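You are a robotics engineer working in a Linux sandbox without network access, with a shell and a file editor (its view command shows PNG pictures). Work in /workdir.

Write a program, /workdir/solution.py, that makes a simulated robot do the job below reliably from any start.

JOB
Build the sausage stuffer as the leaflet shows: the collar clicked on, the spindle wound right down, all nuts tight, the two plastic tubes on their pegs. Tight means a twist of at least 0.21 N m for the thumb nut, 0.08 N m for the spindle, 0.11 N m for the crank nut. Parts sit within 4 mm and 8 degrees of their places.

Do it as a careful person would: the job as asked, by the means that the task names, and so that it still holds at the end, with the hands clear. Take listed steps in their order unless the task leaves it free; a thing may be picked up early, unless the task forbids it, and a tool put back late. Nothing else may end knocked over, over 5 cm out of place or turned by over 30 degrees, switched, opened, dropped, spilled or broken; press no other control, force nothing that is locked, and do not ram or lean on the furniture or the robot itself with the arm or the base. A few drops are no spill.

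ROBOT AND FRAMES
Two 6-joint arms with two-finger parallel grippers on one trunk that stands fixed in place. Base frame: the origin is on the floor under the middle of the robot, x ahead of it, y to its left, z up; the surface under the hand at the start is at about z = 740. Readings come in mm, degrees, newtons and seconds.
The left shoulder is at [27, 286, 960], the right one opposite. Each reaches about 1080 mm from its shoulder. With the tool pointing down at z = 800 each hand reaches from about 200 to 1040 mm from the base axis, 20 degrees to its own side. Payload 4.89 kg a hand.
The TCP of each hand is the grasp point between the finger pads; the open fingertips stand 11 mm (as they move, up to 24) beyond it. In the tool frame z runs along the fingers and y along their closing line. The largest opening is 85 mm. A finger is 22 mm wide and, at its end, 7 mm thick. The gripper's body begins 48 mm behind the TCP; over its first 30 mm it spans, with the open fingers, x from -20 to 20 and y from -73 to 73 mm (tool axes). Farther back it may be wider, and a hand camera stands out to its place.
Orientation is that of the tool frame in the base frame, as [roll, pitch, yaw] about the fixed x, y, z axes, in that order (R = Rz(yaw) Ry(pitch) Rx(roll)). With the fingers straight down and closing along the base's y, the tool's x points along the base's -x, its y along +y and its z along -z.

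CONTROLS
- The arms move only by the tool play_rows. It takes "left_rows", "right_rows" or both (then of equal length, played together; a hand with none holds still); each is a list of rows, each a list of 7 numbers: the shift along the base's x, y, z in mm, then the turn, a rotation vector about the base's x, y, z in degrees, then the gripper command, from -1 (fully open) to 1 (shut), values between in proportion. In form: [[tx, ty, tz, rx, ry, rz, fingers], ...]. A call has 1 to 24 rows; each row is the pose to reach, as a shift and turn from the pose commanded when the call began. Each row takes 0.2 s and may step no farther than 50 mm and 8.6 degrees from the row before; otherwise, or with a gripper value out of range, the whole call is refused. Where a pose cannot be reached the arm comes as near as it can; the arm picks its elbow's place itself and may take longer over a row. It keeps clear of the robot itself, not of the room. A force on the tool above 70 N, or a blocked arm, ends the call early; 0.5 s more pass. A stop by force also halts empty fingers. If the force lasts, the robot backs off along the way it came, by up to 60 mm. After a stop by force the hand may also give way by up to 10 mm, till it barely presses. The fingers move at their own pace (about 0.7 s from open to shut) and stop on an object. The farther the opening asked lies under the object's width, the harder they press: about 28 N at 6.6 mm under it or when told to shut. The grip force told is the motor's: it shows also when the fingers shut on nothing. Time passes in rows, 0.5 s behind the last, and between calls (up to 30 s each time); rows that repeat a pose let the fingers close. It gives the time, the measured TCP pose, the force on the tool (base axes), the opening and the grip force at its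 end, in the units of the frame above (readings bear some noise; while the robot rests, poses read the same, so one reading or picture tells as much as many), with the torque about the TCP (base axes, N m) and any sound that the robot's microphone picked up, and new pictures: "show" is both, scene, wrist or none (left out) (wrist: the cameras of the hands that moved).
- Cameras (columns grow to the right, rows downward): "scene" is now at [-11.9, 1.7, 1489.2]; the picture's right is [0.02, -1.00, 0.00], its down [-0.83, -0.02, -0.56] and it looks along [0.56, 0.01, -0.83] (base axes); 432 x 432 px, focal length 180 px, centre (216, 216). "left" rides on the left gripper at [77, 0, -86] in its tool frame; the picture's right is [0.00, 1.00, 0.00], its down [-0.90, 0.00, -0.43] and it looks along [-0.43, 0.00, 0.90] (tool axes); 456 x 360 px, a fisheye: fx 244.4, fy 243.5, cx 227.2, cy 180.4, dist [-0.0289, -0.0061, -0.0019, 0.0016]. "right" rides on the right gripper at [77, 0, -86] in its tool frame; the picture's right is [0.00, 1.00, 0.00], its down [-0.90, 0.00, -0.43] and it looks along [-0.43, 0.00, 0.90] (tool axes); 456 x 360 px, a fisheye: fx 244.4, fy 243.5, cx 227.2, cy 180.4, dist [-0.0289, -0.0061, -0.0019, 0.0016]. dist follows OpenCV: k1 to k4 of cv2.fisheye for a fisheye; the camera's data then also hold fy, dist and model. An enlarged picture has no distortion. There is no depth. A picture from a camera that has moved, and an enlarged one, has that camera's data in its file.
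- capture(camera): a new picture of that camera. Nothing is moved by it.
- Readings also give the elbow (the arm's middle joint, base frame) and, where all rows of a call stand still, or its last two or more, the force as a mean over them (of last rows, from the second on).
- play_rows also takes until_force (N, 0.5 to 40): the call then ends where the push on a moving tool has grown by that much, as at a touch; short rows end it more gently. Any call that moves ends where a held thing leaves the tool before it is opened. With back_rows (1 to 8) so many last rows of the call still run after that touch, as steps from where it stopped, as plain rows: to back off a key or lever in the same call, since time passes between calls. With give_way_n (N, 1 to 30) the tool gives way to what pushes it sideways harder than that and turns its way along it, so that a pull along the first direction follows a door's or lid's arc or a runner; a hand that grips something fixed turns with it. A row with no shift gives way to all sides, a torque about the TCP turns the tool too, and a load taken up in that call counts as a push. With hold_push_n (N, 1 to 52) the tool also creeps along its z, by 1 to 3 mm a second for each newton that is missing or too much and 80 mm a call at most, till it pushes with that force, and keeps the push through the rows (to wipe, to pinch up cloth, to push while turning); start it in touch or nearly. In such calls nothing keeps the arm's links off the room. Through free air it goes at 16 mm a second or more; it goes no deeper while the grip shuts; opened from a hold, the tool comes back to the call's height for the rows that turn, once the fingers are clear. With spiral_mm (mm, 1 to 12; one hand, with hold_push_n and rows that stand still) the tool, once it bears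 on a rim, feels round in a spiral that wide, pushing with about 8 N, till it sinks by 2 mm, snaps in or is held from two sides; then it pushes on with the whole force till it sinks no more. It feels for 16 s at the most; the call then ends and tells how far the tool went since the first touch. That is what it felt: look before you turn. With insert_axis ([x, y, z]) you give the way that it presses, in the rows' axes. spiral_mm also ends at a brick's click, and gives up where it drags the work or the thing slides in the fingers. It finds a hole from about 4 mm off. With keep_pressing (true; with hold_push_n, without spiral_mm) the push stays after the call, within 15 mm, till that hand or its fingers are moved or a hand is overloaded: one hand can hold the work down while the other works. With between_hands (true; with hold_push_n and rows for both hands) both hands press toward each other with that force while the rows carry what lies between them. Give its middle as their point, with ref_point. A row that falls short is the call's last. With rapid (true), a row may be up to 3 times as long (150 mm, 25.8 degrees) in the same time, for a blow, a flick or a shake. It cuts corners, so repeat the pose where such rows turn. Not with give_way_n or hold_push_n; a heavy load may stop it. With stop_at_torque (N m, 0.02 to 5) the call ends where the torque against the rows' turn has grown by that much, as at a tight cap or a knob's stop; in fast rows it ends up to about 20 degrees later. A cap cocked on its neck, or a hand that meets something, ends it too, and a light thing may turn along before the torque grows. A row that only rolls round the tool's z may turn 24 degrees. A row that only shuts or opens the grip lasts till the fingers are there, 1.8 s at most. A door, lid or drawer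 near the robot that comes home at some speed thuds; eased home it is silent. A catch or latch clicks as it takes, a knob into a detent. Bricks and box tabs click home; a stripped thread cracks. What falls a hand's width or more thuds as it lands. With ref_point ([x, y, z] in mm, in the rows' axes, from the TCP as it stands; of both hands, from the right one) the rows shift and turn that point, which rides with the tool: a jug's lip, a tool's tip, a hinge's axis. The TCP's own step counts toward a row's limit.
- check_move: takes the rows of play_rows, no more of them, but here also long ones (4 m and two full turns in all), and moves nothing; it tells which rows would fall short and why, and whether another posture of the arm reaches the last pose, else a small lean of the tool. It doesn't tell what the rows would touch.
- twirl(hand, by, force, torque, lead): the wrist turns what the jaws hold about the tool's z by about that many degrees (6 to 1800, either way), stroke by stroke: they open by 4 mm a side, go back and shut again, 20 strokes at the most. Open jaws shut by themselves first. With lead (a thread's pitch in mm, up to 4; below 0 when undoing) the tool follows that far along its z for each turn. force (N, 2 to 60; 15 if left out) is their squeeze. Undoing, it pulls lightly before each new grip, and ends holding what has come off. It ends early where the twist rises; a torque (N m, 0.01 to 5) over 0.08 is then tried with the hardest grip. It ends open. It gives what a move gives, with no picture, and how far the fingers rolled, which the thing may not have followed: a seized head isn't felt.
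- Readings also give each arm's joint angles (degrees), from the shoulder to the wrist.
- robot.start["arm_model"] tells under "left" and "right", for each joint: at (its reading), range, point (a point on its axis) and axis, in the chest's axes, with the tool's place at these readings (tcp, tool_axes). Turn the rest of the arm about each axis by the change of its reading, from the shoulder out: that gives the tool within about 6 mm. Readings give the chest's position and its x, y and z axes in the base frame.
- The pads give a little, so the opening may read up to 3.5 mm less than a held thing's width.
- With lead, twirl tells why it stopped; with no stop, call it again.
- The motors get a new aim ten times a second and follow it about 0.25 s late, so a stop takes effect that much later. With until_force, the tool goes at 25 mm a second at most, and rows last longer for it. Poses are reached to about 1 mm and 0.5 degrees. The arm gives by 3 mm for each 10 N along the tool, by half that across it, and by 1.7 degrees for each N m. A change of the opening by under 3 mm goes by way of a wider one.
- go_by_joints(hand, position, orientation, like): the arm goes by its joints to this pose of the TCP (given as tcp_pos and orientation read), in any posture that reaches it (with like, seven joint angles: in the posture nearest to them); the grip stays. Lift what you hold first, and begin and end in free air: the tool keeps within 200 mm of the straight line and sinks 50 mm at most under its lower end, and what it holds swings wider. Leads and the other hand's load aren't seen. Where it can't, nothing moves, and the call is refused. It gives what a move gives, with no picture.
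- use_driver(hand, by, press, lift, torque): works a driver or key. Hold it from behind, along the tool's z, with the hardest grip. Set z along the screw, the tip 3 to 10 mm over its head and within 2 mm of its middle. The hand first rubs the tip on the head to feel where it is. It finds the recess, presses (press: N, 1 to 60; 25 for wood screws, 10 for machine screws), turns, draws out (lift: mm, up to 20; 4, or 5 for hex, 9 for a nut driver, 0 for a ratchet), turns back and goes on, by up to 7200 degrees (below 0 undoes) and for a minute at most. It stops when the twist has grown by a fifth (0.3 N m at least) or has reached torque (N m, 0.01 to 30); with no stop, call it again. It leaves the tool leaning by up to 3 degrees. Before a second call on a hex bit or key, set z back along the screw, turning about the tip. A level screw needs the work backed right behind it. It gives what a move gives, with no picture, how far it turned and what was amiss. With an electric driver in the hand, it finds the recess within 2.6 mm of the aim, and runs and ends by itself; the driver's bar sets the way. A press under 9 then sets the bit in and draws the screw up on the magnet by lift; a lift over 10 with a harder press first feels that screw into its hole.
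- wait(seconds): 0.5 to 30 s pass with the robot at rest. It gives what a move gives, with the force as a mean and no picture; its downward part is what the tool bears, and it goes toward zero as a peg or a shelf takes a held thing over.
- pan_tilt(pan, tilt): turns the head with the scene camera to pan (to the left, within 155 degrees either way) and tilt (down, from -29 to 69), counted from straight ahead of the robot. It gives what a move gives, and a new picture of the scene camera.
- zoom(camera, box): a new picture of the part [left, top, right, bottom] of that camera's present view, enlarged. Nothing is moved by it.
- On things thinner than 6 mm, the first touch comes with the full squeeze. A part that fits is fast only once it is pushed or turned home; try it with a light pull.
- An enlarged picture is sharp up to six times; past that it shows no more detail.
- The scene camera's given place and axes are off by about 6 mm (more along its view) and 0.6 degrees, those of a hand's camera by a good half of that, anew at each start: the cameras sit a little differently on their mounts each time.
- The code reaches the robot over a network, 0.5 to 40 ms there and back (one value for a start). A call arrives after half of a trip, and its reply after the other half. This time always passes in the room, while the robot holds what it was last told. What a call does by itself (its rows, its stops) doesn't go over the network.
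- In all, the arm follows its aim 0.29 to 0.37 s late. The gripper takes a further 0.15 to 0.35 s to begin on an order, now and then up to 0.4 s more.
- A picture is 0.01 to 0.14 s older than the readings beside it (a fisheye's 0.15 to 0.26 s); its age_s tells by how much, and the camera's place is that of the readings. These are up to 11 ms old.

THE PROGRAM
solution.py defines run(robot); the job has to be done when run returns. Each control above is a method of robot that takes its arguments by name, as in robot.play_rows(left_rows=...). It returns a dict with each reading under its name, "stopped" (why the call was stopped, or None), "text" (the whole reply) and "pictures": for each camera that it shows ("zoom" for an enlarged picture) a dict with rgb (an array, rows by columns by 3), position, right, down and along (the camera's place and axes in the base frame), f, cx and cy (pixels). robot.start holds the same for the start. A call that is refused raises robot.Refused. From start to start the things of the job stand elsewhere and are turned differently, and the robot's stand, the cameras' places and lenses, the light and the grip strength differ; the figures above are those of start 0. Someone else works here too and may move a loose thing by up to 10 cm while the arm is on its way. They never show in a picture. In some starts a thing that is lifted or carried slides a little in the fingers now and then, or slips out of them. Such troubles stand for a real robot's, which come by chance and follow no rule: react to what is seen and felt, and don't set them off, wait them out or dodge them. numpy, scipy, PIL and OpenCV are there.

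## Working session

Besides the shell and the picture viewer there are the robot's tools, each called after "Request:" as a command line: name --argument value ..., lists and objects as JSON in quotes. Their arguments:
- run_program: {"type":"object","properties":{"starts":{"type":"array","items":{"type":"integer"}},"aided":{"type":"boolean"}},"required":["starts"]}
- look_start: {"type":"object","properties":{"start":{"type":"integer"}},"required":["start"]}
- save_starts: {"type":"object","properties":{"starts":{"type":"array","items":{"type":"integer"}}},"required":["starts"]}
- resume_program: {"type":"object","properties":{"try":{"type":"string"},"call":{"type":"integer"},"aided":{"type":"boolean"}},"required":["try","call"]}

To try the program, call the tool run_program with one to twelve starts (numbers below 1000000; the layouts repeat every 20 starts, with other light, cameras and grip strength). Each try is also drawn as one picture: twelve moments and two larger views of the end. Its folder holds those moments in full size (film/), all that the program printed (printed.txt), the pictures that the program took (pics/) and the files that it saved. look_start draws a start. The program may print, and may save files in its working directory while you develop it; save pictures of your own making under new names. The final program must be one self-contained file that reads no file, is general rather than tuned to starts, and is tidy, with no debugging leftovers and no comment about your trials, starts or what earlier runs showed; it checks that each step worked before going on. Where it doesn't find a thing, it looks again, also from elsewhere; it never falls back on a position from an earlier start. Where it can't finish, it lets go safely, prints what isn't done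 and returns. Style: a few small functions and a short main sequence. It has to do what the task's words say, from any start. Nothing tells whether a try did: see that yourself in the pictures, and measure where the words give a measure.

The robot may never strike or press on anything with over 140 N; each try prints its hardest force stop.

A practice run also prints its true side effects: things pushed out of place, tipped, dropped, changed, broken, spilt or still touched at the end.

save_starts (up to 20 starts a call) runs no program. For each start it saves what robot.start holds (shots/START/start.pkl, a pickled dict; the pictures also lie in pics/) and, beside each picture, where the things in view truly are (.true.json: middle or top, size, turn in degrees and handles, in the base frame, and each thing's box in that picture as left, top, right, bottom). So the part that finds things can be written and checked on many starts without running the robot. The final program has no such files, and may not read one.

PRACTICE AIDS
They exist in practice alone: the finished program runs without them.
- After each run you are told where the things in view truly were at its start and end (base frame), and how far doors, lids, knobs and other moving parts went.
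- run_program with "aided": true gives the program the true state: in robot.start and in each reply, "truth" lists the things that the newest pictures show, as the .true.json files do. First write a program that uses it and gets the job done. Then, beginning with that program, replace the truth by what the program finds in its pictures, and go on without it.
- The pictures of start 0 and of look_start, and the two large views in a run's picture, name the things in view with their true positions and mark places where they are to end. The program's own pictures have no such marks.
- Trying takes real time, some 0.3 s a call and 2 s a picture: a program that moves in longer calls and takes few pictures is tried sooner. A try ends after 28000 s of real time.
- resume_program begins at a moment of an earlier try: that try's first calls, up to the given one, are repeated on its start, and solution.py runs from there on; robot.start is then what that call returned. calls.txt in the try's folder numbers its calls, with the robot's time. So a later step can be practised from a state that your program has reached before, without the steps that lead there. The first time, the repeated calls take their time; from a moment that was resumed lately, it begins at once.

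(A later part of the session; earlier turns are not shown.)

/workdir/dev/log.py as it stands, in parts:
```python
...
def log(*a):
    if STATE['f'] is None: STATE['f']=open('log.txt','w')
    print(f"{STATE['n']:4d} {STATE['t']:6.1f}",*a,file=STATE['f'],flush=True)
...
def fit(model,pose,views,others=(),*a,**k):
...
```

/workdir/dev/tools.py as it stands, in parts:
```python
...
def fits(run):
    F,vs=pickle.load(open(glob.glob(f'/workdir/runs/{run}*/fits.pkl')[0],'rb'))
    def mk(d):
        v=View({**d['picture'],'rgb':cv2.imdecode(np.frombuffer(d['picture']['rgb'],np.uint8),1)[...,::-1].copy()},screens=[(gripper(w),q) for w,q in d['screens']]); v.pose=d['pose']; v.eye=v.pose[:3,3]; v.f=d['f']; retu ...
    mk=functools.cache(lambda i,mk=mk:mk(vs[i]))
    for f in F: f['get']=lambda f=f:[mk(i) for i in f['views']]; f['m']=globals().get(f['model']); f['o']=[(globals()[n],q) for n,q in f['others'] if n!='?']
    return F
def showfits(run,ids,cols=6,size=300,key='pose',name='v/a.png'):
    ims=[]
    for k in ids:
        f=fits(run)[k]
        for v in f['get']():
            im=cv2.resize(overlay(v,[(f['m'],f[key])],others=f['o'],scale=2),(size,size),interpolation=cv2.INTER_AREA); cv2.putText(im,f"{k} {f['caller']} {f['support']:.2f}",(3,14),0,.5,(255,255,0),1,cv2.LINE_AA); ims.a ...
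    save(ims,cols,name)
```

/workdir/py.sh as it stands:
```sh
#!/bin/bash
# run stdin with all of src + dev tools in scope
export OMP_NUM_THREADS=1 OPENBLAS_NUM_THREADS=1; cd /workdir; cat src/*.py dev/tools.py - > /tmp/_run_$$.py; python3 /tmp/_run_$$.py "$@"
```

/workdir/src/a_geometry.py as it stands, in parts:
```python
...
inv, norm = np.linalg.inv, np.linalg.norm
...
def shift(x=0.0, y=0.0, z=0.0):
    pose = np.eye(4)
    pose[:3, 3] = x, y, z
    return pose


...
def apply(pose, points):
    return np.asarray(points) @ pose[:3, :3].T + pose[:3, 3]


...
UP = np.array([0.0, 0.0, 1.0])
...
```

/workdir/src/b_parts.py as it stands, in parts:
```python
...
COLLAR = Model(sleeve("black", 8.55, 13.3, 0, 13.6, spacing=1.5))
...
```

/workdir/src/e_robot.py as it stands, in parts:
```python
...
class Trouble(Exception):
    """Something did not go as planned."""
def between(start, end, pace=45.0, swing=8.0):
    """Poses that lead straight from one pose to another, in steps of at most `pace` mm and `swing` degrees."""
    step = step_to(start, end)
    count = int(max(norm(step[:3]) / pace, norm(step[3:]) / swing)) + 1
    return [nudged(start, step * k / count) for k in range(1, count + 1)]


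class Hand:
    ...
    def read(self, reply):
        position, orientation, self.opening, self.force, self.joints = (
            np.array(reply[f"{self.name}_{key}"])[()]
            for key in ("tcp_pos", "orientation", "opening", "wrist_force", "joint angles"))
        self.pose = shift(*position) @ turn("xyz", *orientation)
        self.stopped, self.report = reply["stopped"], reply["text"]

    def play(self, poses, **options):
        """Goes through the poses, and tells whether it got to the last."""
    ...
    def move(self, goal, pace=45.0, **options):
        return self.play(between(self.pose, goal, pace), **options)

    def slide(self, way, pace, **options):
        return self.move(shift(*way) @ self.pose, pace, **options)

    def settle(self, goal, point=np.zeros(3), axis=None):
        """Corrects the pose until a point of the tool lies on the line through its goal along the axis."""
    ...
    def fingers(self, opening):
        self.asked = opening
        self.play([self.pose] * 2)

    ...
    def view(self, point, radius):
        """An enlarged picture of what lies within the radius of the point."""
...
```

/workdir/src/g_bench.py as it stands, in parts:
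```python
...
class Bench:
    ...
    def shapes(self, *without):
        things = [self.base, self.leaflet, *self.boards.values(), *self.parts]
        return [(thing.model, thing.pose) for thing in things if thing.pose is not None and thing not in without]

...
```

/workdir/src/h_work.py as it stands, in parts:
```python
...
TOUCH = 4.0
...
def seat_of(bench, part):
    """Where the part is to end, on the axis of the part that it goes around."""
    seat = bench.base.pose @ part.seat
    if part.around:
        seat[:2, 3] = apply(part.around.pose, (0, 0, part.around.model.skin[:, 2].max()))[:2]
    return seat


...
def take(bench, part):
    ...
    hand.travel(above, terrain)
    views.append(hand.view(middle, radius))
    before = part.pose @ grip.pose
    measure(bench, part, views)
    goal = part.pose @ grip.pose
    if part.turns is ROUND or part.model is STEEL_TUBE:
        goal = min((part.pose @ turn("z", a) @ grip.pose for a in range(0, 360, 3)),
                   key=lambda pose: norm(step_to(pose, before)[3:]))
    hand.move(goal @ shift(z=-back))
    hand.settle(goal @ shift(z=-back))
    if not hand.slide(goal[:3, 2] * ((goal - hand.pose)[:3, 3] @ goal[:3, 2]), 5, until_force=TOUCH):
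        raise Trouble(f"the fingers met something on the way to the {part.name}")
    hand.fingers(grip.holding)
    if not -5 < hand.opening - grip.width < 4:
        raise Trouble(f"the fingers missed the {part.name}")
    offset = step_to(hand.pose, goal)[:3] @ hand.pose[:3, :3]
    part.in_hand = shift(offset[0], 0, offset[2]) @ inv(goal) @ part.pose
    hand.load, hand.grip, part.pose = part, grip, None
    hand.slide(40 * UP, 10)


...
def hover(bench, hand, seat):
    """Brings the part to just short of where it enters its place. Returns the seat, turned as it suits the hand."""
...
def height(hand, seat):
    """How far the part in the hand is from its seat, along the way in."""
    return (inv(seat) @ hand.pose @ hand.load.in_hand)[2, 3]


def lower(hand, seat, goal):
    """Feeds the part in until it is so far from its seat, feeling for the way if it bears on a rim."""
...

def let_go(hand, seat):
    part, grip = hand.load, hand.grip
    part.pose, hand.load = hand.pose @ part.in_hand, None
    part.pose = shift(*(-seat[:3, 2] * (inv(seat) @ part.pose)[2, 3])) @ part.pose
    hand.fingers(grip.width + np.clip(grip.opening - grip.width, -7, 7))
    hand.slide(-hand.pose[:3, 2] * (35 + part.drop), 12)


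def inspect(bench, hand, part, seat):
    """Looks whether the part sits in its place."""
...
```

```bash
cd /workdir && python3 - <<'EOF'
s=open('src/h_work.py').read()
s=s.replace('''    hand.move(goal @ shift(z=-back))
    hand.settle(goal @ shift(z=-back))
    if not hand.slide(goal[:3, 2] * ((goal - hand.pose)[:3, 3] @ goal[:3, 2]), 5, until_force=TOUCH):
        raise Trouble(f"the fingers met something on the way to the {part.name}")
''','''    if not hand.play([*between(hand.pose, goal @ shift(z=-back)), *between(goal @ shift(z=-back), goal, 5)],
                     until_force=TOUCH):
        raise Trouble(f"the fingers met something on the way to the {part.name}")
''')
s=s.replace('''    hand.slide(-hand.pose[:3, 2] * (35 + part.drop), 12)


''','''

def withdraw(hand, way):
    hand.slide(-hand.pose[:3, 2] * way, 12)


def click(hand, seat):
    """Pushes the collar down with the fingertips, one on each side of the stem."""
    withdraw(hand, 14)
    hand.fingers(19)
    hand.slide(-12 * UP, 3, until_force=TOUCH)
    hand.play([hand.pose] * 12, hold_push_n=15)
    hand.play([hand.pose] * 12, hold_push_n=35)


''')
s=s.replace('''    let_go(hand, seat)
    inspect''','''    let_go(hand, seat)
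    if part.model is COLLAR:
        click(hand, seat)
    withdraw(hand, 35 + part.drop)
    inspect''')
open('src/h_work.py','w').write(s)
EOF
python3 dev.py first=2 last=6 resume=016_start2
```

```text
resume at call 92
1321 lines
```

Request:
resume_program --try "016_start2" --call 92

```text
start 2: the program ran to its end; ended at 276 s after 43 calls; force stops 0; side effects: none; picture: runs/017_start2/film.png
truly, at the start (base frame, mm): stuffer base middle [501.0, -27.0, 825.0], turned -89.0 degrees; stuffer barrel middle [584.0, 170.0, 790.0], turned -90.0 degrees; steel tube middle [394.0, 140.0, 766.0], turned -90.0 degrees; locking fork middle [505.0, 160.0, 777.0], turned -90.0 degrees; piston middle [597.0, 320.0, 794.0], turned -90.0 degrees; piston seal middle [323.0, 316.0, 755.0], turned 103.0 degrees; seal plate middle [493.0, 320.0, 765.0], turned -90.0 degrees; stuffer bridge middle [535.0, -270.0, 765.0], turned -90.0 degrees; spacer middle [610.0, -200.0, 810.0], turned -90.0 degrees; washer middle [465.0, -200.0, 757.0], turned -90.0 degrees; white tube middle [582.0, -392.0, 790.0], turned 9.0 degrees; spacer middle [610.0, -255.0, 810.0], turned -90.0 degrees; washer middle [465.0, -255.0, 757.0], turned -90.0 degrees; black tube middle [644.0, -420.0, 790.0], turned -46.0 degrees; crank middle [547.0, -468.0, 765.0], turned -9.0 degrees; stem collar middle [483.0, 247.0, 755.0], turned -49.0 degrees
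truly, at the end (base frame, mm): stuffer base middle [501.0, -27.0, 825.0], turned -89.0 degrees; stuffer barrel middle [488.0, -27.0, 798.0], turned -90.0 degrees; steel tube middle [395.0, -28.0, 764.0], turned -87.0 degrees; locking fork middle [444.0, -27.0, 785.0], turned -89.0 degrees; piston middle [501.0, -28.0, 806.0], turned 180.0 degrees; piston seal middle [323.0, 316.0, 755.0], turned 103.0 degrees; seal plate middle [493.0, 320.0, 765.0], turned -90.0 degrees; stuffer bridge middle [535.0, -270.0, 765.0], turned -90.0 degrees; spacer middle [610.0, -200.0, 810.0], turned -90.0 degrees; washer middle [465.0, -200.0, 757.0], turned -90.0 degrees; white tube middle [582.0, -392.0, 790.0], turned 9.0 degrees; spacer middle [610.0, -255.0, 810.0], turned -90.0 degrees; washer middle [465.0, -255.0, 757.0], turned -90.0 degrees; black tube middle [644.0, -420.0, 790.0], turned -46.0 degrees; crank middle [547.0, -468.0, 765.0], turned -9.0 degrees; stem collar middle [483.0, 247.0, 755.0], turned -49.0 degrees
CRASH Trouble('there is no room to grip the seal') [('run', 1226), ('install', 1294), ('install', 1201), ('g', 1279), ('take', 1104), ('choose_grip', 1091)]
t 276 cpu 8
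```

```bash
cd /workdir; cut -c1-200 runs/017_start2/log.txt | head -70; ./py.sh <<'EOF'
showfits('017',range(len(fits('017'))),cols=5)
showfits('016',[26,27,28],cols=5,name='v/b.png')
EOF
python3 - <<'EOF'
import cv2,numpy as np
cv2.imwrite('/workdir/v/a.png',np.vstack([cv2.imread('/workdir/v/b.png'),cv2.imread('/workdir/v/a.png')]))
EOF
```

```text
   0    0.0 prepared cpu 1
   0    0.0 ===== 2 fork
   0    0.0 > take fork
   1  199.8     16r [140.2 210.3   9.2   2.3   2.3 -72.3] l  -> [500.8 185.  934.3] F [-0.5 -0.9  0.5] w 73.2 0.0  
   3  203.8     16r [ -1.2 -23.  -89.9  11.2  14.1  79.1] l  -> [499.5 163.1 843.6] F [ 0.3 -0.4  0.2] w 73.2 0.0  
   4  203.8 fit#0 measure FORK sup 0.69 moved [-3.2 -0.7 -4.   0.4  5.3 -0.2] at [505.1 160.8 747.2] tilt 0.1
   5  206.4     8r [  5.5  -2.5 -37.8   0.5   5.4  -0.2] l {'until_force': 4.0} -> [505.1 160.4 806. ] F [-0.1  0.4 -0.2] w 73.2 0.0  
   6  208.7     2r [0. 0. 0. 0. 0. 0.] l  -> [505.1 160.4 806.1] F [ 0.1 -0.1  0.7] w 58.5 31.6  
   7  210.4     5r [ 0.  0. 40.  0.  0.  0.] l  -> [504.8 160.5 845.4] F [ 0.  -0.1  0.3] w 58.5 31.3  
   7  210.4 > hover
   8  214.3     15r [ -61.8 -187.2    6.6   -0.2   -0.1    0.9] l  -> [443.6 -26.8 852.4] F [ 0.2 -0.5 -0.4] w 58.5 31.5  
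   9  214.3 fit#1 check_load FORK sup 0.70 moved [-0.7  0.4  1.2 -0.   0.1  0.1] at [444.1 -26.2 792.3] tilt 0.3
  10  215.5     2r [ -1.4  -0.3 -12.2  -0.2  -0.2   0.4] l  -> [442.1 -28.2 840.2] F [-0.2 -0.4 -1.1] w 58.5 31.8  
  11  216.4     1r [-0.1  1.2 -0.   0.   0.   0. ] l  -> [441.1 -27.1 840.1] F [-0.2 -0.1 -0.3] w 58.5 31.4  
  12  217.3     1r [1.  0.3 0.1 0.  0.  0. ] l  -> [442.4 -26.2 840. ] F [0.  0.1 0.1] w 58.5 31.2  
  13  218.2     1r [-0.3 -0.6  0.2  0.   0.   0. ] l  -> [442.4 -26.2 840. ] F [ 0.1 -0.2  0.1] w 58.5 31.7  
  14  219.1     1r [-0.3 -0.6  0.2  0.   0.   0. ] l  -> [442.2 -27.1 839.8] F [ 0.   0.  -0.7] w 58.5 31.2  
  14  219.1 > lower
  15  220.9     6r [-0.   0.  -8.6  0.   0.   0. ] l {'until_force': 4.0} -> [442.4 -27.3 832.4] F [ 0.9 -0.1  0.1] w 58.5 31.3  
  16  222.2     3r [ -0.    0.  -12.2   0.    0.    0. ] l {'until_force': 6.0} -> [442.5 -27.1 820.4] F [ 2.7 -0.1  0.5] w 58.5 32.0  
  17  224.1     6r [-0.   0.  -7.7  0.   0.   0. ] l {'until_force': 4.0} -> [442.4 -27.3 814.4] F [ 2.8 -0.1  3.3] w 58.5 31.7  
  17  224.1 > let_go
  18  226.0     2r [0. 0. 0. 0. 0. 0.] l  -> [442.4 -27.3 814.4] F [-0.1  0.4 -0.7] w 66.2 0.1  
  19  227.3     3r [-0.4  0.1 35.   0.   0.   0. ] l  -> [441.5 -27.3 847.6] F [-0.9  0.   0. ] w 66.2 0.1  
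  19  227.3 > inspect fork
  20  232.5     21r [  3.3  33.2  87.7 -20.  -19.3 -94.2] l  -> [444.8   5.2 935.4] F [ 0.1 -0.2  0.1] w 66.2 0.0  
  22  236.9     18r [-34.5 -30.1  -0.1  -0.1  -0.2  89.9] l  -> [410.8 -24.  934.4] F [-0.5  0.   0.1] w 66.2 0.0  
  23  236.9 fit#2 inspect FORK sup 0.66 moved [-0.   0.5  0.   0.1  2.5  0. ] at [443.5 -26.6 755.1] tilt 2.1
  23  236.9 done fork [0.6 0.1 0. ] tilt 2.1 237s cpu 2
  23  236.9 ===== 3 piston
  23  236.9 > take piston
  24  242.0     16r [175.4 379.7  31.4   2.    2.7 -70.7] l  -> [586.1 356.9 965.5] F [-0.8  0.2 -0.1] w 30.0 0.0  
  26  246.1     16r [  9.7 -36.5 -91.4  13.9  18.9  79.1] l  -> [595.8 319.3 875. ] F [ 0.9  0.6 -0.2] w 30.0 0.2  
  27  246.1 fit#3 measure PISTON sup 0.59 moved [ 0.7 -0.5 -2.  -0.5  0.3 -0.3] at [597.  320.9 747. ] tilt 0.0
  28  248.9     9r [  1.2   1.6 -37.9  -0.3   0.4  -0.3] l {'until_force': 4.0} -> [596.7 321.6 836.6] F [-0.1 -0.7 -0.4] w 30.0 0.0  
  29  250.4     2r [0. 0. 0. 0. 0. 0.] l  -> [596.7 321.7 836.7] F [0.5 1.  1.3] w 15.6 29.2  
  30  252.1     5r [ 0.  0. 40.  0.  0.  0.] l  -> [597.6 320.7 877. ] F [-0.1 -0.7 -1.1] w 15.6 29.3  
  30  252.1 > hover
  31  257.6     21r [ -96.4 -346.9   70.7   -0.2    0.3  -90.2] l  -> [500.7 -26.6 947.8] F [-1.3 -0.2 -1.1] w 15.6 28.8  
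  32  257.6 fit#4 check_load PISTON sup 0.54 moved [ 1.3  0.1 -0.6  0.4 -0.7  0. ] at [500.4 -25.3 858.7] tilt 0.7
  33  258.8     2r [  0.   -1.9 -13.7   0.5  -0.5  -0. ] l  -> [500.7 -27.6 934.6] F [ 0.8 -0.6 -0.7] w 15.6 29.3  
  34  259.7     1r [-0.  -0.8 -0.5  0.   0.   0. ] l  -> [500.4 -28.7 933. ] F [ 0.1  0.5 -0.5] w 15.6 29.4  
  34  259.7 > lower
  35  261.6     6r [-0.   0.  -7.9  0.   0.   0. ] l {'until_force': 4.0} -> [500.3 -28.4 926. ] F [-0.7  0.  -1.3] w 15.6 29.5  
  36  265.3     15r [ -0.    0.  -74.4   0.    0.    0. ] l {'until_force': 6.0} -> [501.  -29.5 851.1] F [ 0.2  0.3 -0.5] w 15.6 29.3  
  37  266.5     5r [-0.  0. -7.  0.  0.  0.] l {'until_force': 4.0} -> [501.  -29.2 849.3] F [0.2 0.4 0.6] w 15.6 28.9 STOP stopped in row 4 (left hand): the force on the tool changed by as much as wa
  37  266.5 > let_go
  38  268.0     2r [0. 0. 0. 0. 0. 0.] l  -> [501.  -28.7 849.2] F [ 0.  -0.2  0.4] w 23.0 0.1  
  39  269.3     3r [-0.2 -0.4 35.   0.   0.   0. ] l  -> [499.7 -28.  884.1] F [ 0.5 -0.2 -0.4] w 23.0 0.0  
  39  269.3 > inspect piston
  40  271.5     7r [  0.6 -27.4  71.4  -2.5   0.3  -4.6] l  -> [501.2 -56.2 955.3] F [-0.2  0.9 -0.1] w 23.0 0.0  
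  42  275.7     17r [29.  28.9  0.2  0.   0.2 89.9] l  -> [530.5 -27.6 956.5] F [-0.6  0.7  0.9] w 23.0 0.0  
  43  275.7 fit#5 inspect PISTON sup 0.50 moved [-0.2 -0.6  1.4  0.1 -0.  -0.6] at [501.3 -27.8 759. ] tilt 0.1
  43  275.7 done piston [ 0.7 -2.2  1.4] tilt 0.1 39s cpu 3
  43  275.7 ===== 4 seal
  43  275.7 > take seal
  43  275.7 TROUBLE take there is no room to grip the seal
  43  275.7 CRASH Traceback (most recent call last):
  File "solution.py", line 1315, in run
    try: _run(spy)
         ~~~~^^^^^
  File "solution.py", line 1226, in run
    install(bench, part)
    ~~~~~~~^^^^^^^^^^^^^
  File "solution.py", line 1294, in install
    r=_install(bench,part)
  File "solution.py", line 1201, in install
    take(bench, part)
    ~~~~^^^^^^^^^^^^^
  File "solution.py", line 1279, in g
```

View /workdir/v/a.png

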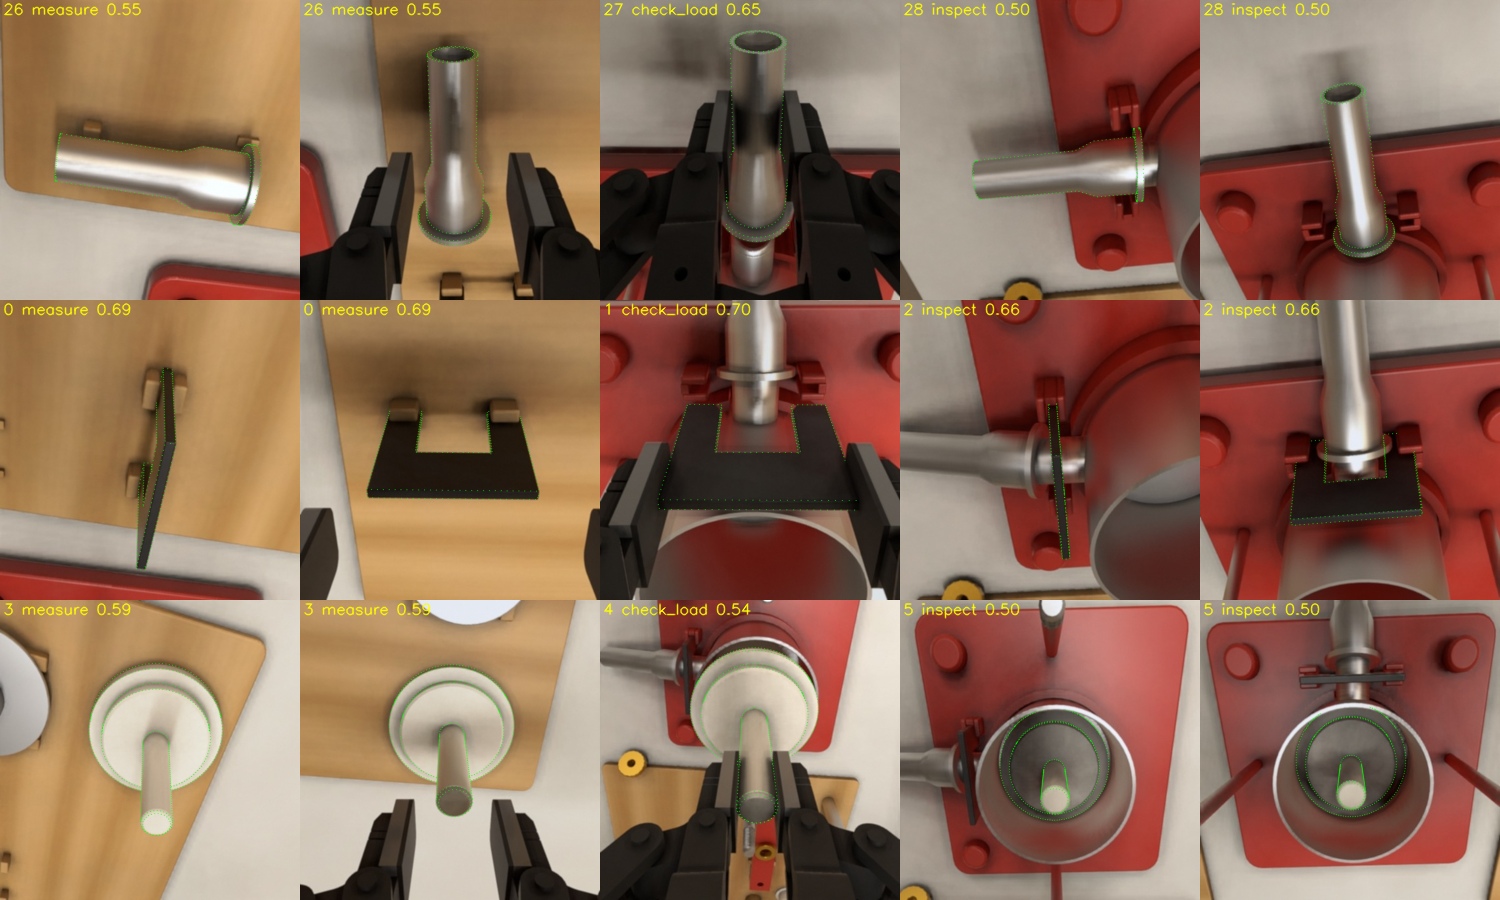

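```bash
cd /workdir && cat > /tmp/e.py <<'EOF'
def install(bench,part):
    take(bench,part); hand=bench.hands[part.side]
    seat=hover(bench,hand,seat_of(bench,part))
    lower(hand,seat,0)
    for k in range(3):
        hand.slide(-seat[:3,2]*4,1,until_force=4); log('height',height(hand,seat))
        if hand.stopped: break
    hand.play([hand.pose]*8,hold_push_n=10,insert_axis=(-seat[:3,2]).tolist()); log('height',height(hand,seat))
    bench.robot.wait(seconds=1)
    let_go(hand,seat); withdraw(hand,35)
    for k in range(5):
        v=hand.view(apply(part.pose,part.model.middle),70)
        part.pose,s=fit(part.model,part.pose,[v],bench.shapes(part)); log('rel',apply(inv(seat),part.pose[:3,3]))
        bench.robot.wait(seconds=8)
EOF
python3 dev.py first=1 last=1 resume=016_start2 extra=/tmp/e.py
```

```text
resume at call 64
1337 lines
```

Request:
resume_program --try "016_start2" --call 64

```text
start 2: the program ran to its end; ended at 231 s after 29 calls; force stops 0; side effects: none; picture: runs/018_start2/film.png
truly, at the start (base frame, mm): stuffer base middle [501.0, -27.0, 825.0], turned -89.0 degrees; stuffer barrel middle [584.0, 170.0, 790.0], turned -90.0 degrees; steel tube middle [394.0, 140.0, 766.0], turned -90.0 degrees; locking fork middle [505.0, 160.0, 777.0], turned -90.0 degrees; piston middle [597.0, 320.0, 794.0], turned -90.0 degrees; piston seal middle [323.0, 316.0, 755.0], turned 103.0 degrees; seal plate middle [493.0, 320.0, 765.0], turned -90.0 degrees; stuffer bridge middle [535.0, -270.0, 765.0], turned -90.0 degrees; spacer middle [610.0, -200.0, 810.0], turned -90.0 degrees; washer middle [465.0, -200.0, 757.0], turned -90.0 degrees; white tube middle [582.0, -392.0, 790.0], turned 9.0 degrees; spacer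 middle [610.0, -255.0, 810.0], turned -90.0 degrees; washer middle [465.0, -255.0, 757.0], turned -90.0 degrees; black tube middle [644.0, -420.0, 790.0], turned -46.0 degrees; crank middle [547.0, -468.0, 765.0], turned -9.0 degrees; stem collar middle [483.0, 247.0, 755.0], turned -49.0 degrees
truly, at the end (base frame, mm): stuffer base middle [501.0, -27.0, 825.0], turned -89.0 degrees; stuffer barrel middle [488.0, -27.0, 798.0], turned -90.0 degrees; steel tube middle [408.0, -28.0, 773.0], turned -89.0 degrees; locking fork middle [505.0, 160.0, 777.0], turned -90.0 degrees; piston middle [597.0, 320.0, 794.0], turned -90.0 degrees; piston seal middle [323.0, 316.0, 755.0], turned 103.0 degrees; seal plate middle [493.0, 320.0, 765.0], turned -90.0 degrees; stuffer bridge middle [535.0, -270.0, 765.0], turned -90.0 degrees; spacer middle [610.0, -200.0, 810.0], turned -90.0 degrees; washer middle [465.0, -200.0, 757.0], turned -90.0 degrees; white tube middle [582.0, -392.0, 790.0], turned 9.0 degrees; spacer middle [610.0, -255.0, 810.0], turned -90.0 degrees; washer middle [465.0, -255.0, 757.0], turned -90.0 degrees; black tube middle [644.0, -420.0, 790.0], turned -46.0 degrees; crank middle [547.0, -468.0, 765.0], turned -9.0 degrees; stem collar middle [483.0, 247.0, 755.0], turned -49.0 degrees
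t 231 cpu 4
```

```bash
cd /workdir && cat > lg.sh <<'EOF'
#!/bin/bash
# lg.sh run [from-pattern] [n lines]
sed -n "/${2:-prepared}/,\$p" /workdir/runs/$1*/log.txt | sed -e 's/stopped in row \([0-9]*\) ([a-z]* hand): the force on the tool changed by as much as was asked.*/touch r\1/' -e "s/  */ /g; s/'until_force'/uf/" | cut -c1-${4:-330} | head -${3:-200}
EOF
chmod +x lg.sh; ./lg.sh 018 lower
```

```text
 11 170.8 > lower
 12 172.7 6r [ 8.8 0.2 -0. 0. 0. 0. ] l {uf: 4.0} -> [380.2 -29.6 791.5] F [-0.1 0.4 -0.4] w 20.1 25.8 STOP touch r6
 13 178.7 2r [0. 0. 0. 0. 0. 0.] l {'hold_push_n': 9, 'spiral_mm': 4, 'insert_axis': [1.0, 0.02, -0.0]} -> [401.3 -27.9 792.5] F [-1.2 -0.6 0.2] w 20.1 25.5 STOP stopped in row 2 (left hand): it sank and bears again, or is held from two sides; the commanded pose is now the measured one the left tool went since the first touch: [
 14 179.8 1r [ 1. 0. -0. 0. 0. 0.] l {uf: 4.0} -> [401.2 -27.9 792.3] F [-1. 0. -1.] w 20.1 24.7 STOP touch r1
 15 181.2 5r [ 4. 0.1 -0. 0. 0. 0. ] l {uf: 4} -> [401.3 -28. 792.3] F [-1.4 0.6 -0.3] w 20.1 24.8 STOP touch r4
 15 181.2 height -1.5223258950473735
 16 183.5 8r [0. 0. 0. 0. 0. 0.] l {'hold_push_n': 10, 'insert_axis': [1.0, 0.02, -0.0]} -> [401.5 -27.9 792.4] F [-9.3 -1.3 2.4] w 20.1 25.6 
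 16 183.5 height -1.624673973168271
 17 185.0 wait r {'seconds': 1} -> [ 398. -518.2 1089.3] F [ 0.2 -0.7 0. ] w 85.1 0.1 
 17 185.0 > let_go
 18 186.9 2r [0. 0. 0. 0. 0. 0.] l -> [401.4 -27.9 792.5] F [ 0.6 0.5 -0.4] w 26.7 0.0 
 19 188.2 3r [ 1.2 0.1 35. 0. 0. 0. ] l -> [405.2 -26.2 827.5] F [-0.7 0. 0. ] w 26.7 0.1 
 20 188.2 fit#2 install STEEL_TUBE sup 0.57 moved [ 1.1 0.8 1.7 0.3 -4.9 0.7] at [450.7 -26.1 774.9] tilt 93.6
 20 188.2 rel [ 1.8 0.4 -1.1]
 21 196.9 wait r {'seconds': 8} -> [ 398.3 -518.2 1089.3] F [-0.9 0.4 0.2] w 85.1 0.0 
 22 196.9 fit#3 install STEEL_TUBE sup 0.57 moved [-0.1 -0.1 -0.1 0. 0. 0.1] at [450.6 -26.3 774.8] tilt 93.5
 22 196.9 rel [ 1.7 0.3 -1. ]
 23 205.5 wait r {'seconds': 8} -> [ 398.3 -518.2 1089.3] F [-1.2 -0.2 -0.5] w 85.1 0.1 
 24 205.5 fit#4 install STEEL_TUBE sup 0.54 moved [-0. -0. -0. 0.2 0.1 -0. ] at [450.6 -26.3 774.8] tilt 93.5
 24 205.5 rel [ 1.7 0.3 -1. ]
 25 214.1 wait r {'seconds': 8} -> [ 398.3 -518.2 1089.3] F [ 0.4 -0.8 -0.7] w 85.1 0.0 
 26 214.1 fit#5 install STEEL_TUBE sup 0.54 moved [-0. 0. 0. 0.2 0. 0. ] at [450.6 -26.3 774.8] tilt 93.5
 26 214.1 rel [ 1.7 0.3 -1. ]
 27 222.8 wait r {'seconds': 8} -> [ 398.3 -518.2 1089.3] F [-0.8 -0.3 -0.3] w 85.1 0.1 
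 28 222.8 fit#6 install STEEL_TUBE sup 0.54 moved [ 0. -0. -0. 0.2 -0. 0. ] at [450.6 -26.3 774.8] tilt 93.5
 28 222.8 rel [ 1.7 0.3 -1. ]
 29 231.4 wait r {'seconds': 8} -> [ 398.3 -518.2 1089.3] F [-0.1 0.3 0.2] w 85.1 0.1 
 29 231.4 done steel tube [ 1.7 0.3 -1. ] tilt 3.5 231s cpu 2
```

```bash
cd /workdir && ls && wc -l src/*.py && cat src/a_geometry.py src/b_parts.py
```

```text
build.py
dev
dev.py
lg.sh
mont.py
pics
py.sh
runs
shots
solution.py
src
start0
v
  215 src/a_geometry.py
   60 src/b_parts.py
  149 src/c_vision.py
  159 src/d_finding.py
  214 src/e_robot.py
   95 src/f_things.py
  139 src/g_bench.py
  195 src/h_work.py
 1226 total
"""Builds the sausage stuffer of the leaflet.

Every part is known as a small solid model. The head camera finds the parts, the hand cameras
fit the models' edges to measure them on the table, in the fingers and in place, and each
grip and each insertion is chosen for its clearance and checked by touch and by sight.
"""
import dataclasses
import functools
import itertools

import cv2
import numpy as np
from scipy.spatial.transform import Rotation

inv, norm = np.linalg.inv, np.linalg.norm


# ---------------------------------------------------------------- poses

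def shift(x=0.0, y=0.0, z=0.0):
    pose = np.eye(4)
    pose[:3, 3] = x, y, z
    return pose


def pose_of(position, axes):
    pose = shift(*position)
    pose[:3, :3] = axes
    return pose


def turn(order, *degrees):
    angles = degrees if len(order) > 1 else degrees[0]
    return pose_of((0, 0, 0), Rotation.from_euler(order, angles, degrees=True).as_matrix())


def apply(pose, points):
    return np.asarray(points) @ pose[:3, :3].T + pose[:3, 3]


def unit(vectors):
    return vectors / (norm(vectors, axis=-1, keepdims=True) + 1e-12)


def nudged(pose, step):
    """The pose shifted by step[:3] and turned about its origin by the rotation vector step[3:]."""
    return pose_of(pose[:3, 3] + step[:3], cv2.Rodrigues(np.radians(step[3:]))[0] @ pose[:3, :3])


def step_to(start, end):
    rotation = Rotation.from_matrix(end[:3, :3] @ start[:3, :3].T)
    return np.r_[end[:3, 3] - start[:3, 3], rotation.as_rotvec(degrees=True)]


def angle(a, b):
    return np.degrees(np.arccos(np.clip(unit(np.asarray(a, float)) @ unit(np.asarray(b, float)), -1, 1)))


def heading(vector):
    return np.degrees(np.arctan2(vector[1], vector[0]))


UP = np.array([0.0, 0.0, 1.0])
DOWN = turn("y", 180)


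# ---------------------------------------------------------------- solids

def circle(radius, x=0.0, y=0.0, first=0, last=360):
    angles = np.radians(np.linspace(first, last, int(abs(last - first) / 10) + 1))
    return [(x + radius * np.cos(a), y + radius * np.sin(a)) for a in angles]


def oblong(length, width, x=0.0, y=0.0, rounding=0.0):
    corners = enumerate(((1, 1), (-1, 1), (-1, -1), (1, -1)))
    return [point for k, (i, j) in corners
            for point in circle(rounding, x + i * (length / 2 - rounding), y + j * (width / 2 - rounding),
                                90 * k, 90 * k + 90)]


def trace(loop, spacing):
    """Evenly spaced points round a closed outline, and its direction at each."""
    closed = np.vstack([loop, loop[:1]])
    sides = np.diff(closed, axis=0)
    ends = np.r_[0, np.cumsum(norm(sides, axis=1))]
    count = max(int(ends[-1] / spacing), 8)
    along = (np.arange(count) + 0.5) * ends[-1] / count
    side = np.searchsorted(ends, along) - 1
    return closed[side] + unit(sides[side]) * (along - ends[side])[:, None], unit(sides[side])


def corners(loop):
    before, after = unit(loop - np.roll(loop, 1, 0)), unit(np.roll(loop, -1, 0) - loop)
    return loop[(before * after).sum(1) < 0.9]


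def at_height(flat, z):
    return np.column_stack([flat, np.broadcast_to(z, len(flat))])


class Solid:
    """A turned piece (one loop of r, z) or, with a span of z, a flat one (outline and holes in x, y)."""
    GRAIN = 4

    def __init__(self, colour, *loops, span=None, at=np.eye(4), spacing=2.0):
        loops = [np.array(loop, float) for loop in loops]
        self.loops = [loop[norm(loop - np.roll(loop, 1, 0), axis=1) > 1e-6] for loop in loops]
        self.colour, self.span, self.at, self.spacing = colour, span, at, spacing
        low, high = self.loops[0].min(0), self.loops[0].max(0)
        if span:
            self.box = np.array([[*low, span[0]], [*high, span[1]]])
        else:
            self.box = np.array([[-high[0], -high[0], low[1]], [high[0], high[0], high[1]]])
        self.origin = low - 1
        section = np.zeros(((high - low + 2) * self.GRAIN).astype(int)[::-1], np.uint8)
        cv2.fillPoly(section, [np.rint((loop - self.origin) * self.GRAIN).astype(int) for loop in self.loops], 1)
        self.section = cv2.erode(section, np.ones((5, 5), np.uint8)) > 0
        self.edges, self.tangents, self.skin = self._flat() if span else self._turned()

    def _flat(self):
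        edges, tangents, skin = [], [], []
        levels = np.linspace(*self.span, int((self.span[1] - self.span[0]) / self.spacing) + 2)
        for loop in self.loops:
            points, directions = trace(loop, self.spacing)
            edges += [at_height(points, z) for z in self.span]
            tangents += [at_height(directions, 0)] * 2
            skin += [at_height(points, z) for z in levels]
            for z in levels[1:-1]:
                edges.append(at_height(corners(loop), z))
                tangents.append(np.tile(UP, (len(edges[-1]), 1)))
        stride = int(self.spacing * self.GRAIN)
        face = np.argwhere(self.section[::stride, ::stride])[:, ::-1] * stride / self.GRAIN + self.origin
        return np.vstack(edges), np.vstack(tangents), np.vstack(skin + [at_height(face, z) for z in self.span])

    def _turned(self):
        def ring(r, z):
            angles = np.linspace(0, 2 * np.pi, int(2 * np.pi * r / self.spacing) + 6, endpoint=False)
            return at_height(r * np.column_stack([np.cos(angles), np.sin(angles)]), z)

        points, directions = trace(self.loops[0], self.spacing)
        wall = (np.abs(directions[:, 1]) > 0.3) & (points[:, 0] > 0)
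        self.wall = points[wall], directions[wall]
        edges = np.vstack([ring(r, z) for r, z in corners(self.loops[0]) if r > 0])
        return edges, unit(np.cross(UP, edges)), np.vstack([ring(r, z) for r, z in points if r > 0])

    def contour(self, eye):
        """Points and directions of the creases and, on a turned piece, of the outline seen from the eye."""
        points, tangents = [self.edges], [self.tangents]
        if not self.span:
            eye = apply(inv(self.at), eye)
            (r, z), (dr, dz) = self.wall[0].T, self.wall[1].T
            cosine = (r + (eye[2] - z) * dr / dz) / (np.hypot(*eye[:2]) + 1e-9)
            seen = np.abs(cosine) < 0.95
            for side in (1, -1):
                angles = np.arctan2(eye[1], eye[0]) + side * np.arccos(cosine[seen])
                outward = np.column_stack([np.cos(angles), np.sin(angles)])
                points.append(at_height(outward * r[seen, None], z[seen]))
                tangents.append(at_height(outward * dr[seen, None], dz[seen]))
        return apply(self.at, np.vstack(points)), np.vstack(tangents) @ self.at[:3, :3].T

    def hides(self, points, eye):
        """Which of the points this piece hides from the eye."""
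        starts = apply(inv(self.at), points)
        rays = unit(apply(inv(self.at), eye) - starts) + 1e-9
        crossings = (self.box[:, None] + np.array([0.4, -0.4])[:, None, None] - starts) / rays
        near, far = np.maximum(crossings.min(0).max(1), 0.8), crossings.max(0).min(1)
        hit = far > near
        if hit.any():
            fractions = np.linspace(0, 1, int((far - near)[hit].max() / 1.2) + 2)
            along = near[hit, None] + (far - near)[hit, None] * fractions
            x, y, z = starts[hit].T[:, :, None] + along * rays[hit].T[:, :, None]
            u, v = (x, y) if self.span else (np.maximum(np.hypot(x, y), 0.8), z)
            column = ((u - self.origin[0]) * self.GRAIN + 0.5).astype(int).clip(0, self.section.shape[1] - 1)
            row = ((v - self.origin[1]) * self.GRAIN + 0.5).astype(int).clip(0, self.section.shape[0] - 1)
            hit[hit] = self.section[row, column].any(1)
        return hit


class Model:
    """The shape of a thing, as a list of solids."""

    def __init__(self, *solids):
        self.solids = solids
        self.skin = np.vstack([apply(solid.at, solid.skin) for solid in solids])
        self.colours = np.concatenate([[solid.colour] * len(solid.skin) for solid in solids])
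        self.middle = (self.skin.min(0) + self.skin.max(0)) / 2
        self.radius = norm(self.skin - self.middle, axis=1).max()

    def hides(self, pose, points, eye):
        points, eye = apply(inv(pose), points), apply(inv(pose), eye)
        hidden = np.zeros(len(points), bool)
        in_line = norm(np.cross(unit(eye - points), self.middle - points), axis=1) < self.radius + 2
        for solid in self.solids:
            asked = in_line & ~hidden
            if asked.any():
                hidden[asked] = solid.hides(points[asked], eye)
        return hidden

    def contour(self, pose, eye):
        pieces = [solid.contour(apply(inv(pose), eye)) for solid in self.solids]
        points, tangents = (np.vstack(column) for column in zip(*pieces))
        return apply(pose, points), tangents @ pose[:3, :3].T


def rod(colour, *profile, **options):
    """A turned piece without a bore."""
    return Solid(colour, [(0, profile[0][1]), *profile, (0, profile[-1][1])], **options)


def sleeve(colour, inner, outer, bottom, top, **options):
    return Solid(colour, [(inner, bottom), (outer, bottom), (outer, top), (inner, top)], **options)


def block(colour, length, width, x, y, bottom, top, **options):
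    return Solid(colour, oblong(length, width, x, y), span=(bottom, top), **options)


# ---------------------------------------------------------------- the things of the job

DECK = 16.0
ROD_Y = 74.0
SIDES = (1, -1)
SPOUTWARD = turn("y", -90)


def tube(colour, radius):
    return Model(Solid(colour, [(11.3, 0), (17.8, 0), (17.8, 2.8), (13.8, 2.8), (13.8, 22.8), (radius, 32.8),
                                (radius, 84.7), (radius - 1.5, 84.7), (radius - 1.5, 32.8), (11.3, 22)]))


def guide(side):
    return [(x, side * y) for x, y in ((-63.9, 22.2), (-63.9, 33.7), (-51.4, 33.7), (-51.4, 22.2), (-54.8, 22.2),
                                       (-54.8, 30.6), (-60.5, 30.6), (-60.5, 22.2))]


def board(rails, *holders):
    return Model(Solid("wood", oblong(320, 278.5, rounding=8), span=(0, 8), spacing=4), *holders,
                 *(block("wood", length, 7, x, y + apart * side, 8, 16, spacing=3)
                   for length, x, y, apart in rails for side in SIDES))


BASE = Model(
    Solid("red", oblong(183, 195.1, rounding=14), span=(0.5, DECK), spacing=4),
    Solid("red", circle(51.05, first=-166.4, last=166.4) + circle(46, first=164.9, last=-164.9), span=(DECK, 32.2)),
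    *(Solid("red", guide(side), span=(DECK, 36)) for side in SIDES),
    *(rod("red", (10.5, DECK), (10.5, 31.3), at=shift(-68, 73 * side)) for side in SIDES),
    *(rod("steel", (3.9, DECK), (3.9, 169.8), (3, 171.2), at=shift(0, ROD_Y * side)) for side in SIDES))
BARREL = Model(Solid("steel", [(0, 0), (45, 0), (45, 84.7), (43, 84.7), (43, 2.5), (0, 2.5)], spacing=3),
               sleeve("steel", 8.9, 10.2, 44, 71.2, at=shift(z=17.7) @ SPOUTWARD))
STEEL_TUBE, WHITE_TUBE, BLACK_TUBE = tube("steel", 10), tube("white", 7.4), tube("black", 5.05)
FORK = Model(Solid("black", [(-29.4, 0), (-14.9, 0), (-14.9, 34.2), (14.9, 34.2), (14.9, 0), (29.4, 0), (29.4, 57.6),
                             (-29.4, 57.6)], span=(-1.85, 1.85), at=turn("xyz", 90, 0, 90)))
PISTON = Model(rod("white", (40.9, 0), (40.9, 7.4), (33, 7.4), (33, 15), (7.85, 15), (7.85, 90.5), (6.9, 91.6)))
SEAL = Model(sleeve("blue", 33.7, 41.2, 0, 7.8))
PLATE = Model(Solid("steel", [(9, 0), (38.6, 0), (38.6, 2.7), (13.85, 2.7), (13.85, 17.8), (9, 17.8)]))
COLLAR = Model(sleeve("black", 8.55, 13.3, 0, 13.6, spacing=1.5))
SPACER = Model(sleeve("steel", 4.75, 7.9, 0, 124.7))
BRIDGE = Model(Solid("red", oblong(29.8, 175.8), circle(9), *(circle(4.6, 0, ROD_Y * side) for side in SIDES),
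                     span=(0, 11.7)),
               sleeve("brass", 7.9, 13.4, 1, 18.8))
WASHER = Model(sleeve("steel", 5.1, 10.5, 0, 2.9, spacing=1.2))
THUMB_NUT = Model(sleeve("brass", 4.65, 14.7, 0, 10, spacing=1.5))
SPINDLE = Model(rod("steel", (6.8, 0), (6.8, 61), (14.65, 61), (14.65, 75)),
                Solid("steel", oblong(9.6, 9.6), span=(75, 86.6), spacing=1),
                rod("steel", (2.75, 86.6), (2.75, 97.6), spacing=1.2))
CRANK = Model(Solid("red", circle(5, -8, 8.4, 90, 180) + circle(5, -8, -8.4, 180, 270) + [(8, -13.4)]
                    + circle(10, 59.5, 0, -87, 87) + [(8, 13.4)], oblong(11, 11), span=(0, 11.9)),
              rod("black", (6.8, 11.9), (9.2, 41.7), (8.2, 44.5), (6.2, 45.7), at=shift(59.2)))
CRANK_NUT = Model(rod("black", (12.85, 0), (12.85, 14.2), (11, 16), spacing=1.5))
LEFT_BOARD = board([(92, -93.2, 73.8, 29.7), (73, 9.4, 73.8, 25.2)],
                   *(block("wood", 6, 12, 21 + 5.5 * side, y, 8, 20) for y in (-64, -108) for side in SIDES))
RIGHT_BOARD = board([(30, -19.8, 76.7, 27.5), (41, 50.8, 34.2, 44.9), (34, -23.5, -65.1, 25)],
                    *(rod("wood", (9.5, 8), (9.5, 24), at=shift(125.1, y)) for y in (-35.4, -105.2)),
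                    sleeve("wood", 7, 13, 8, 32.8, at=shift(45.5, -105.5)))
LEAFLET = Model(Solid("white", oblong(424, 304, 0, 152), span=(-2, 0), at=turn("xyz", 60, 0, -90), spacing=6))
```

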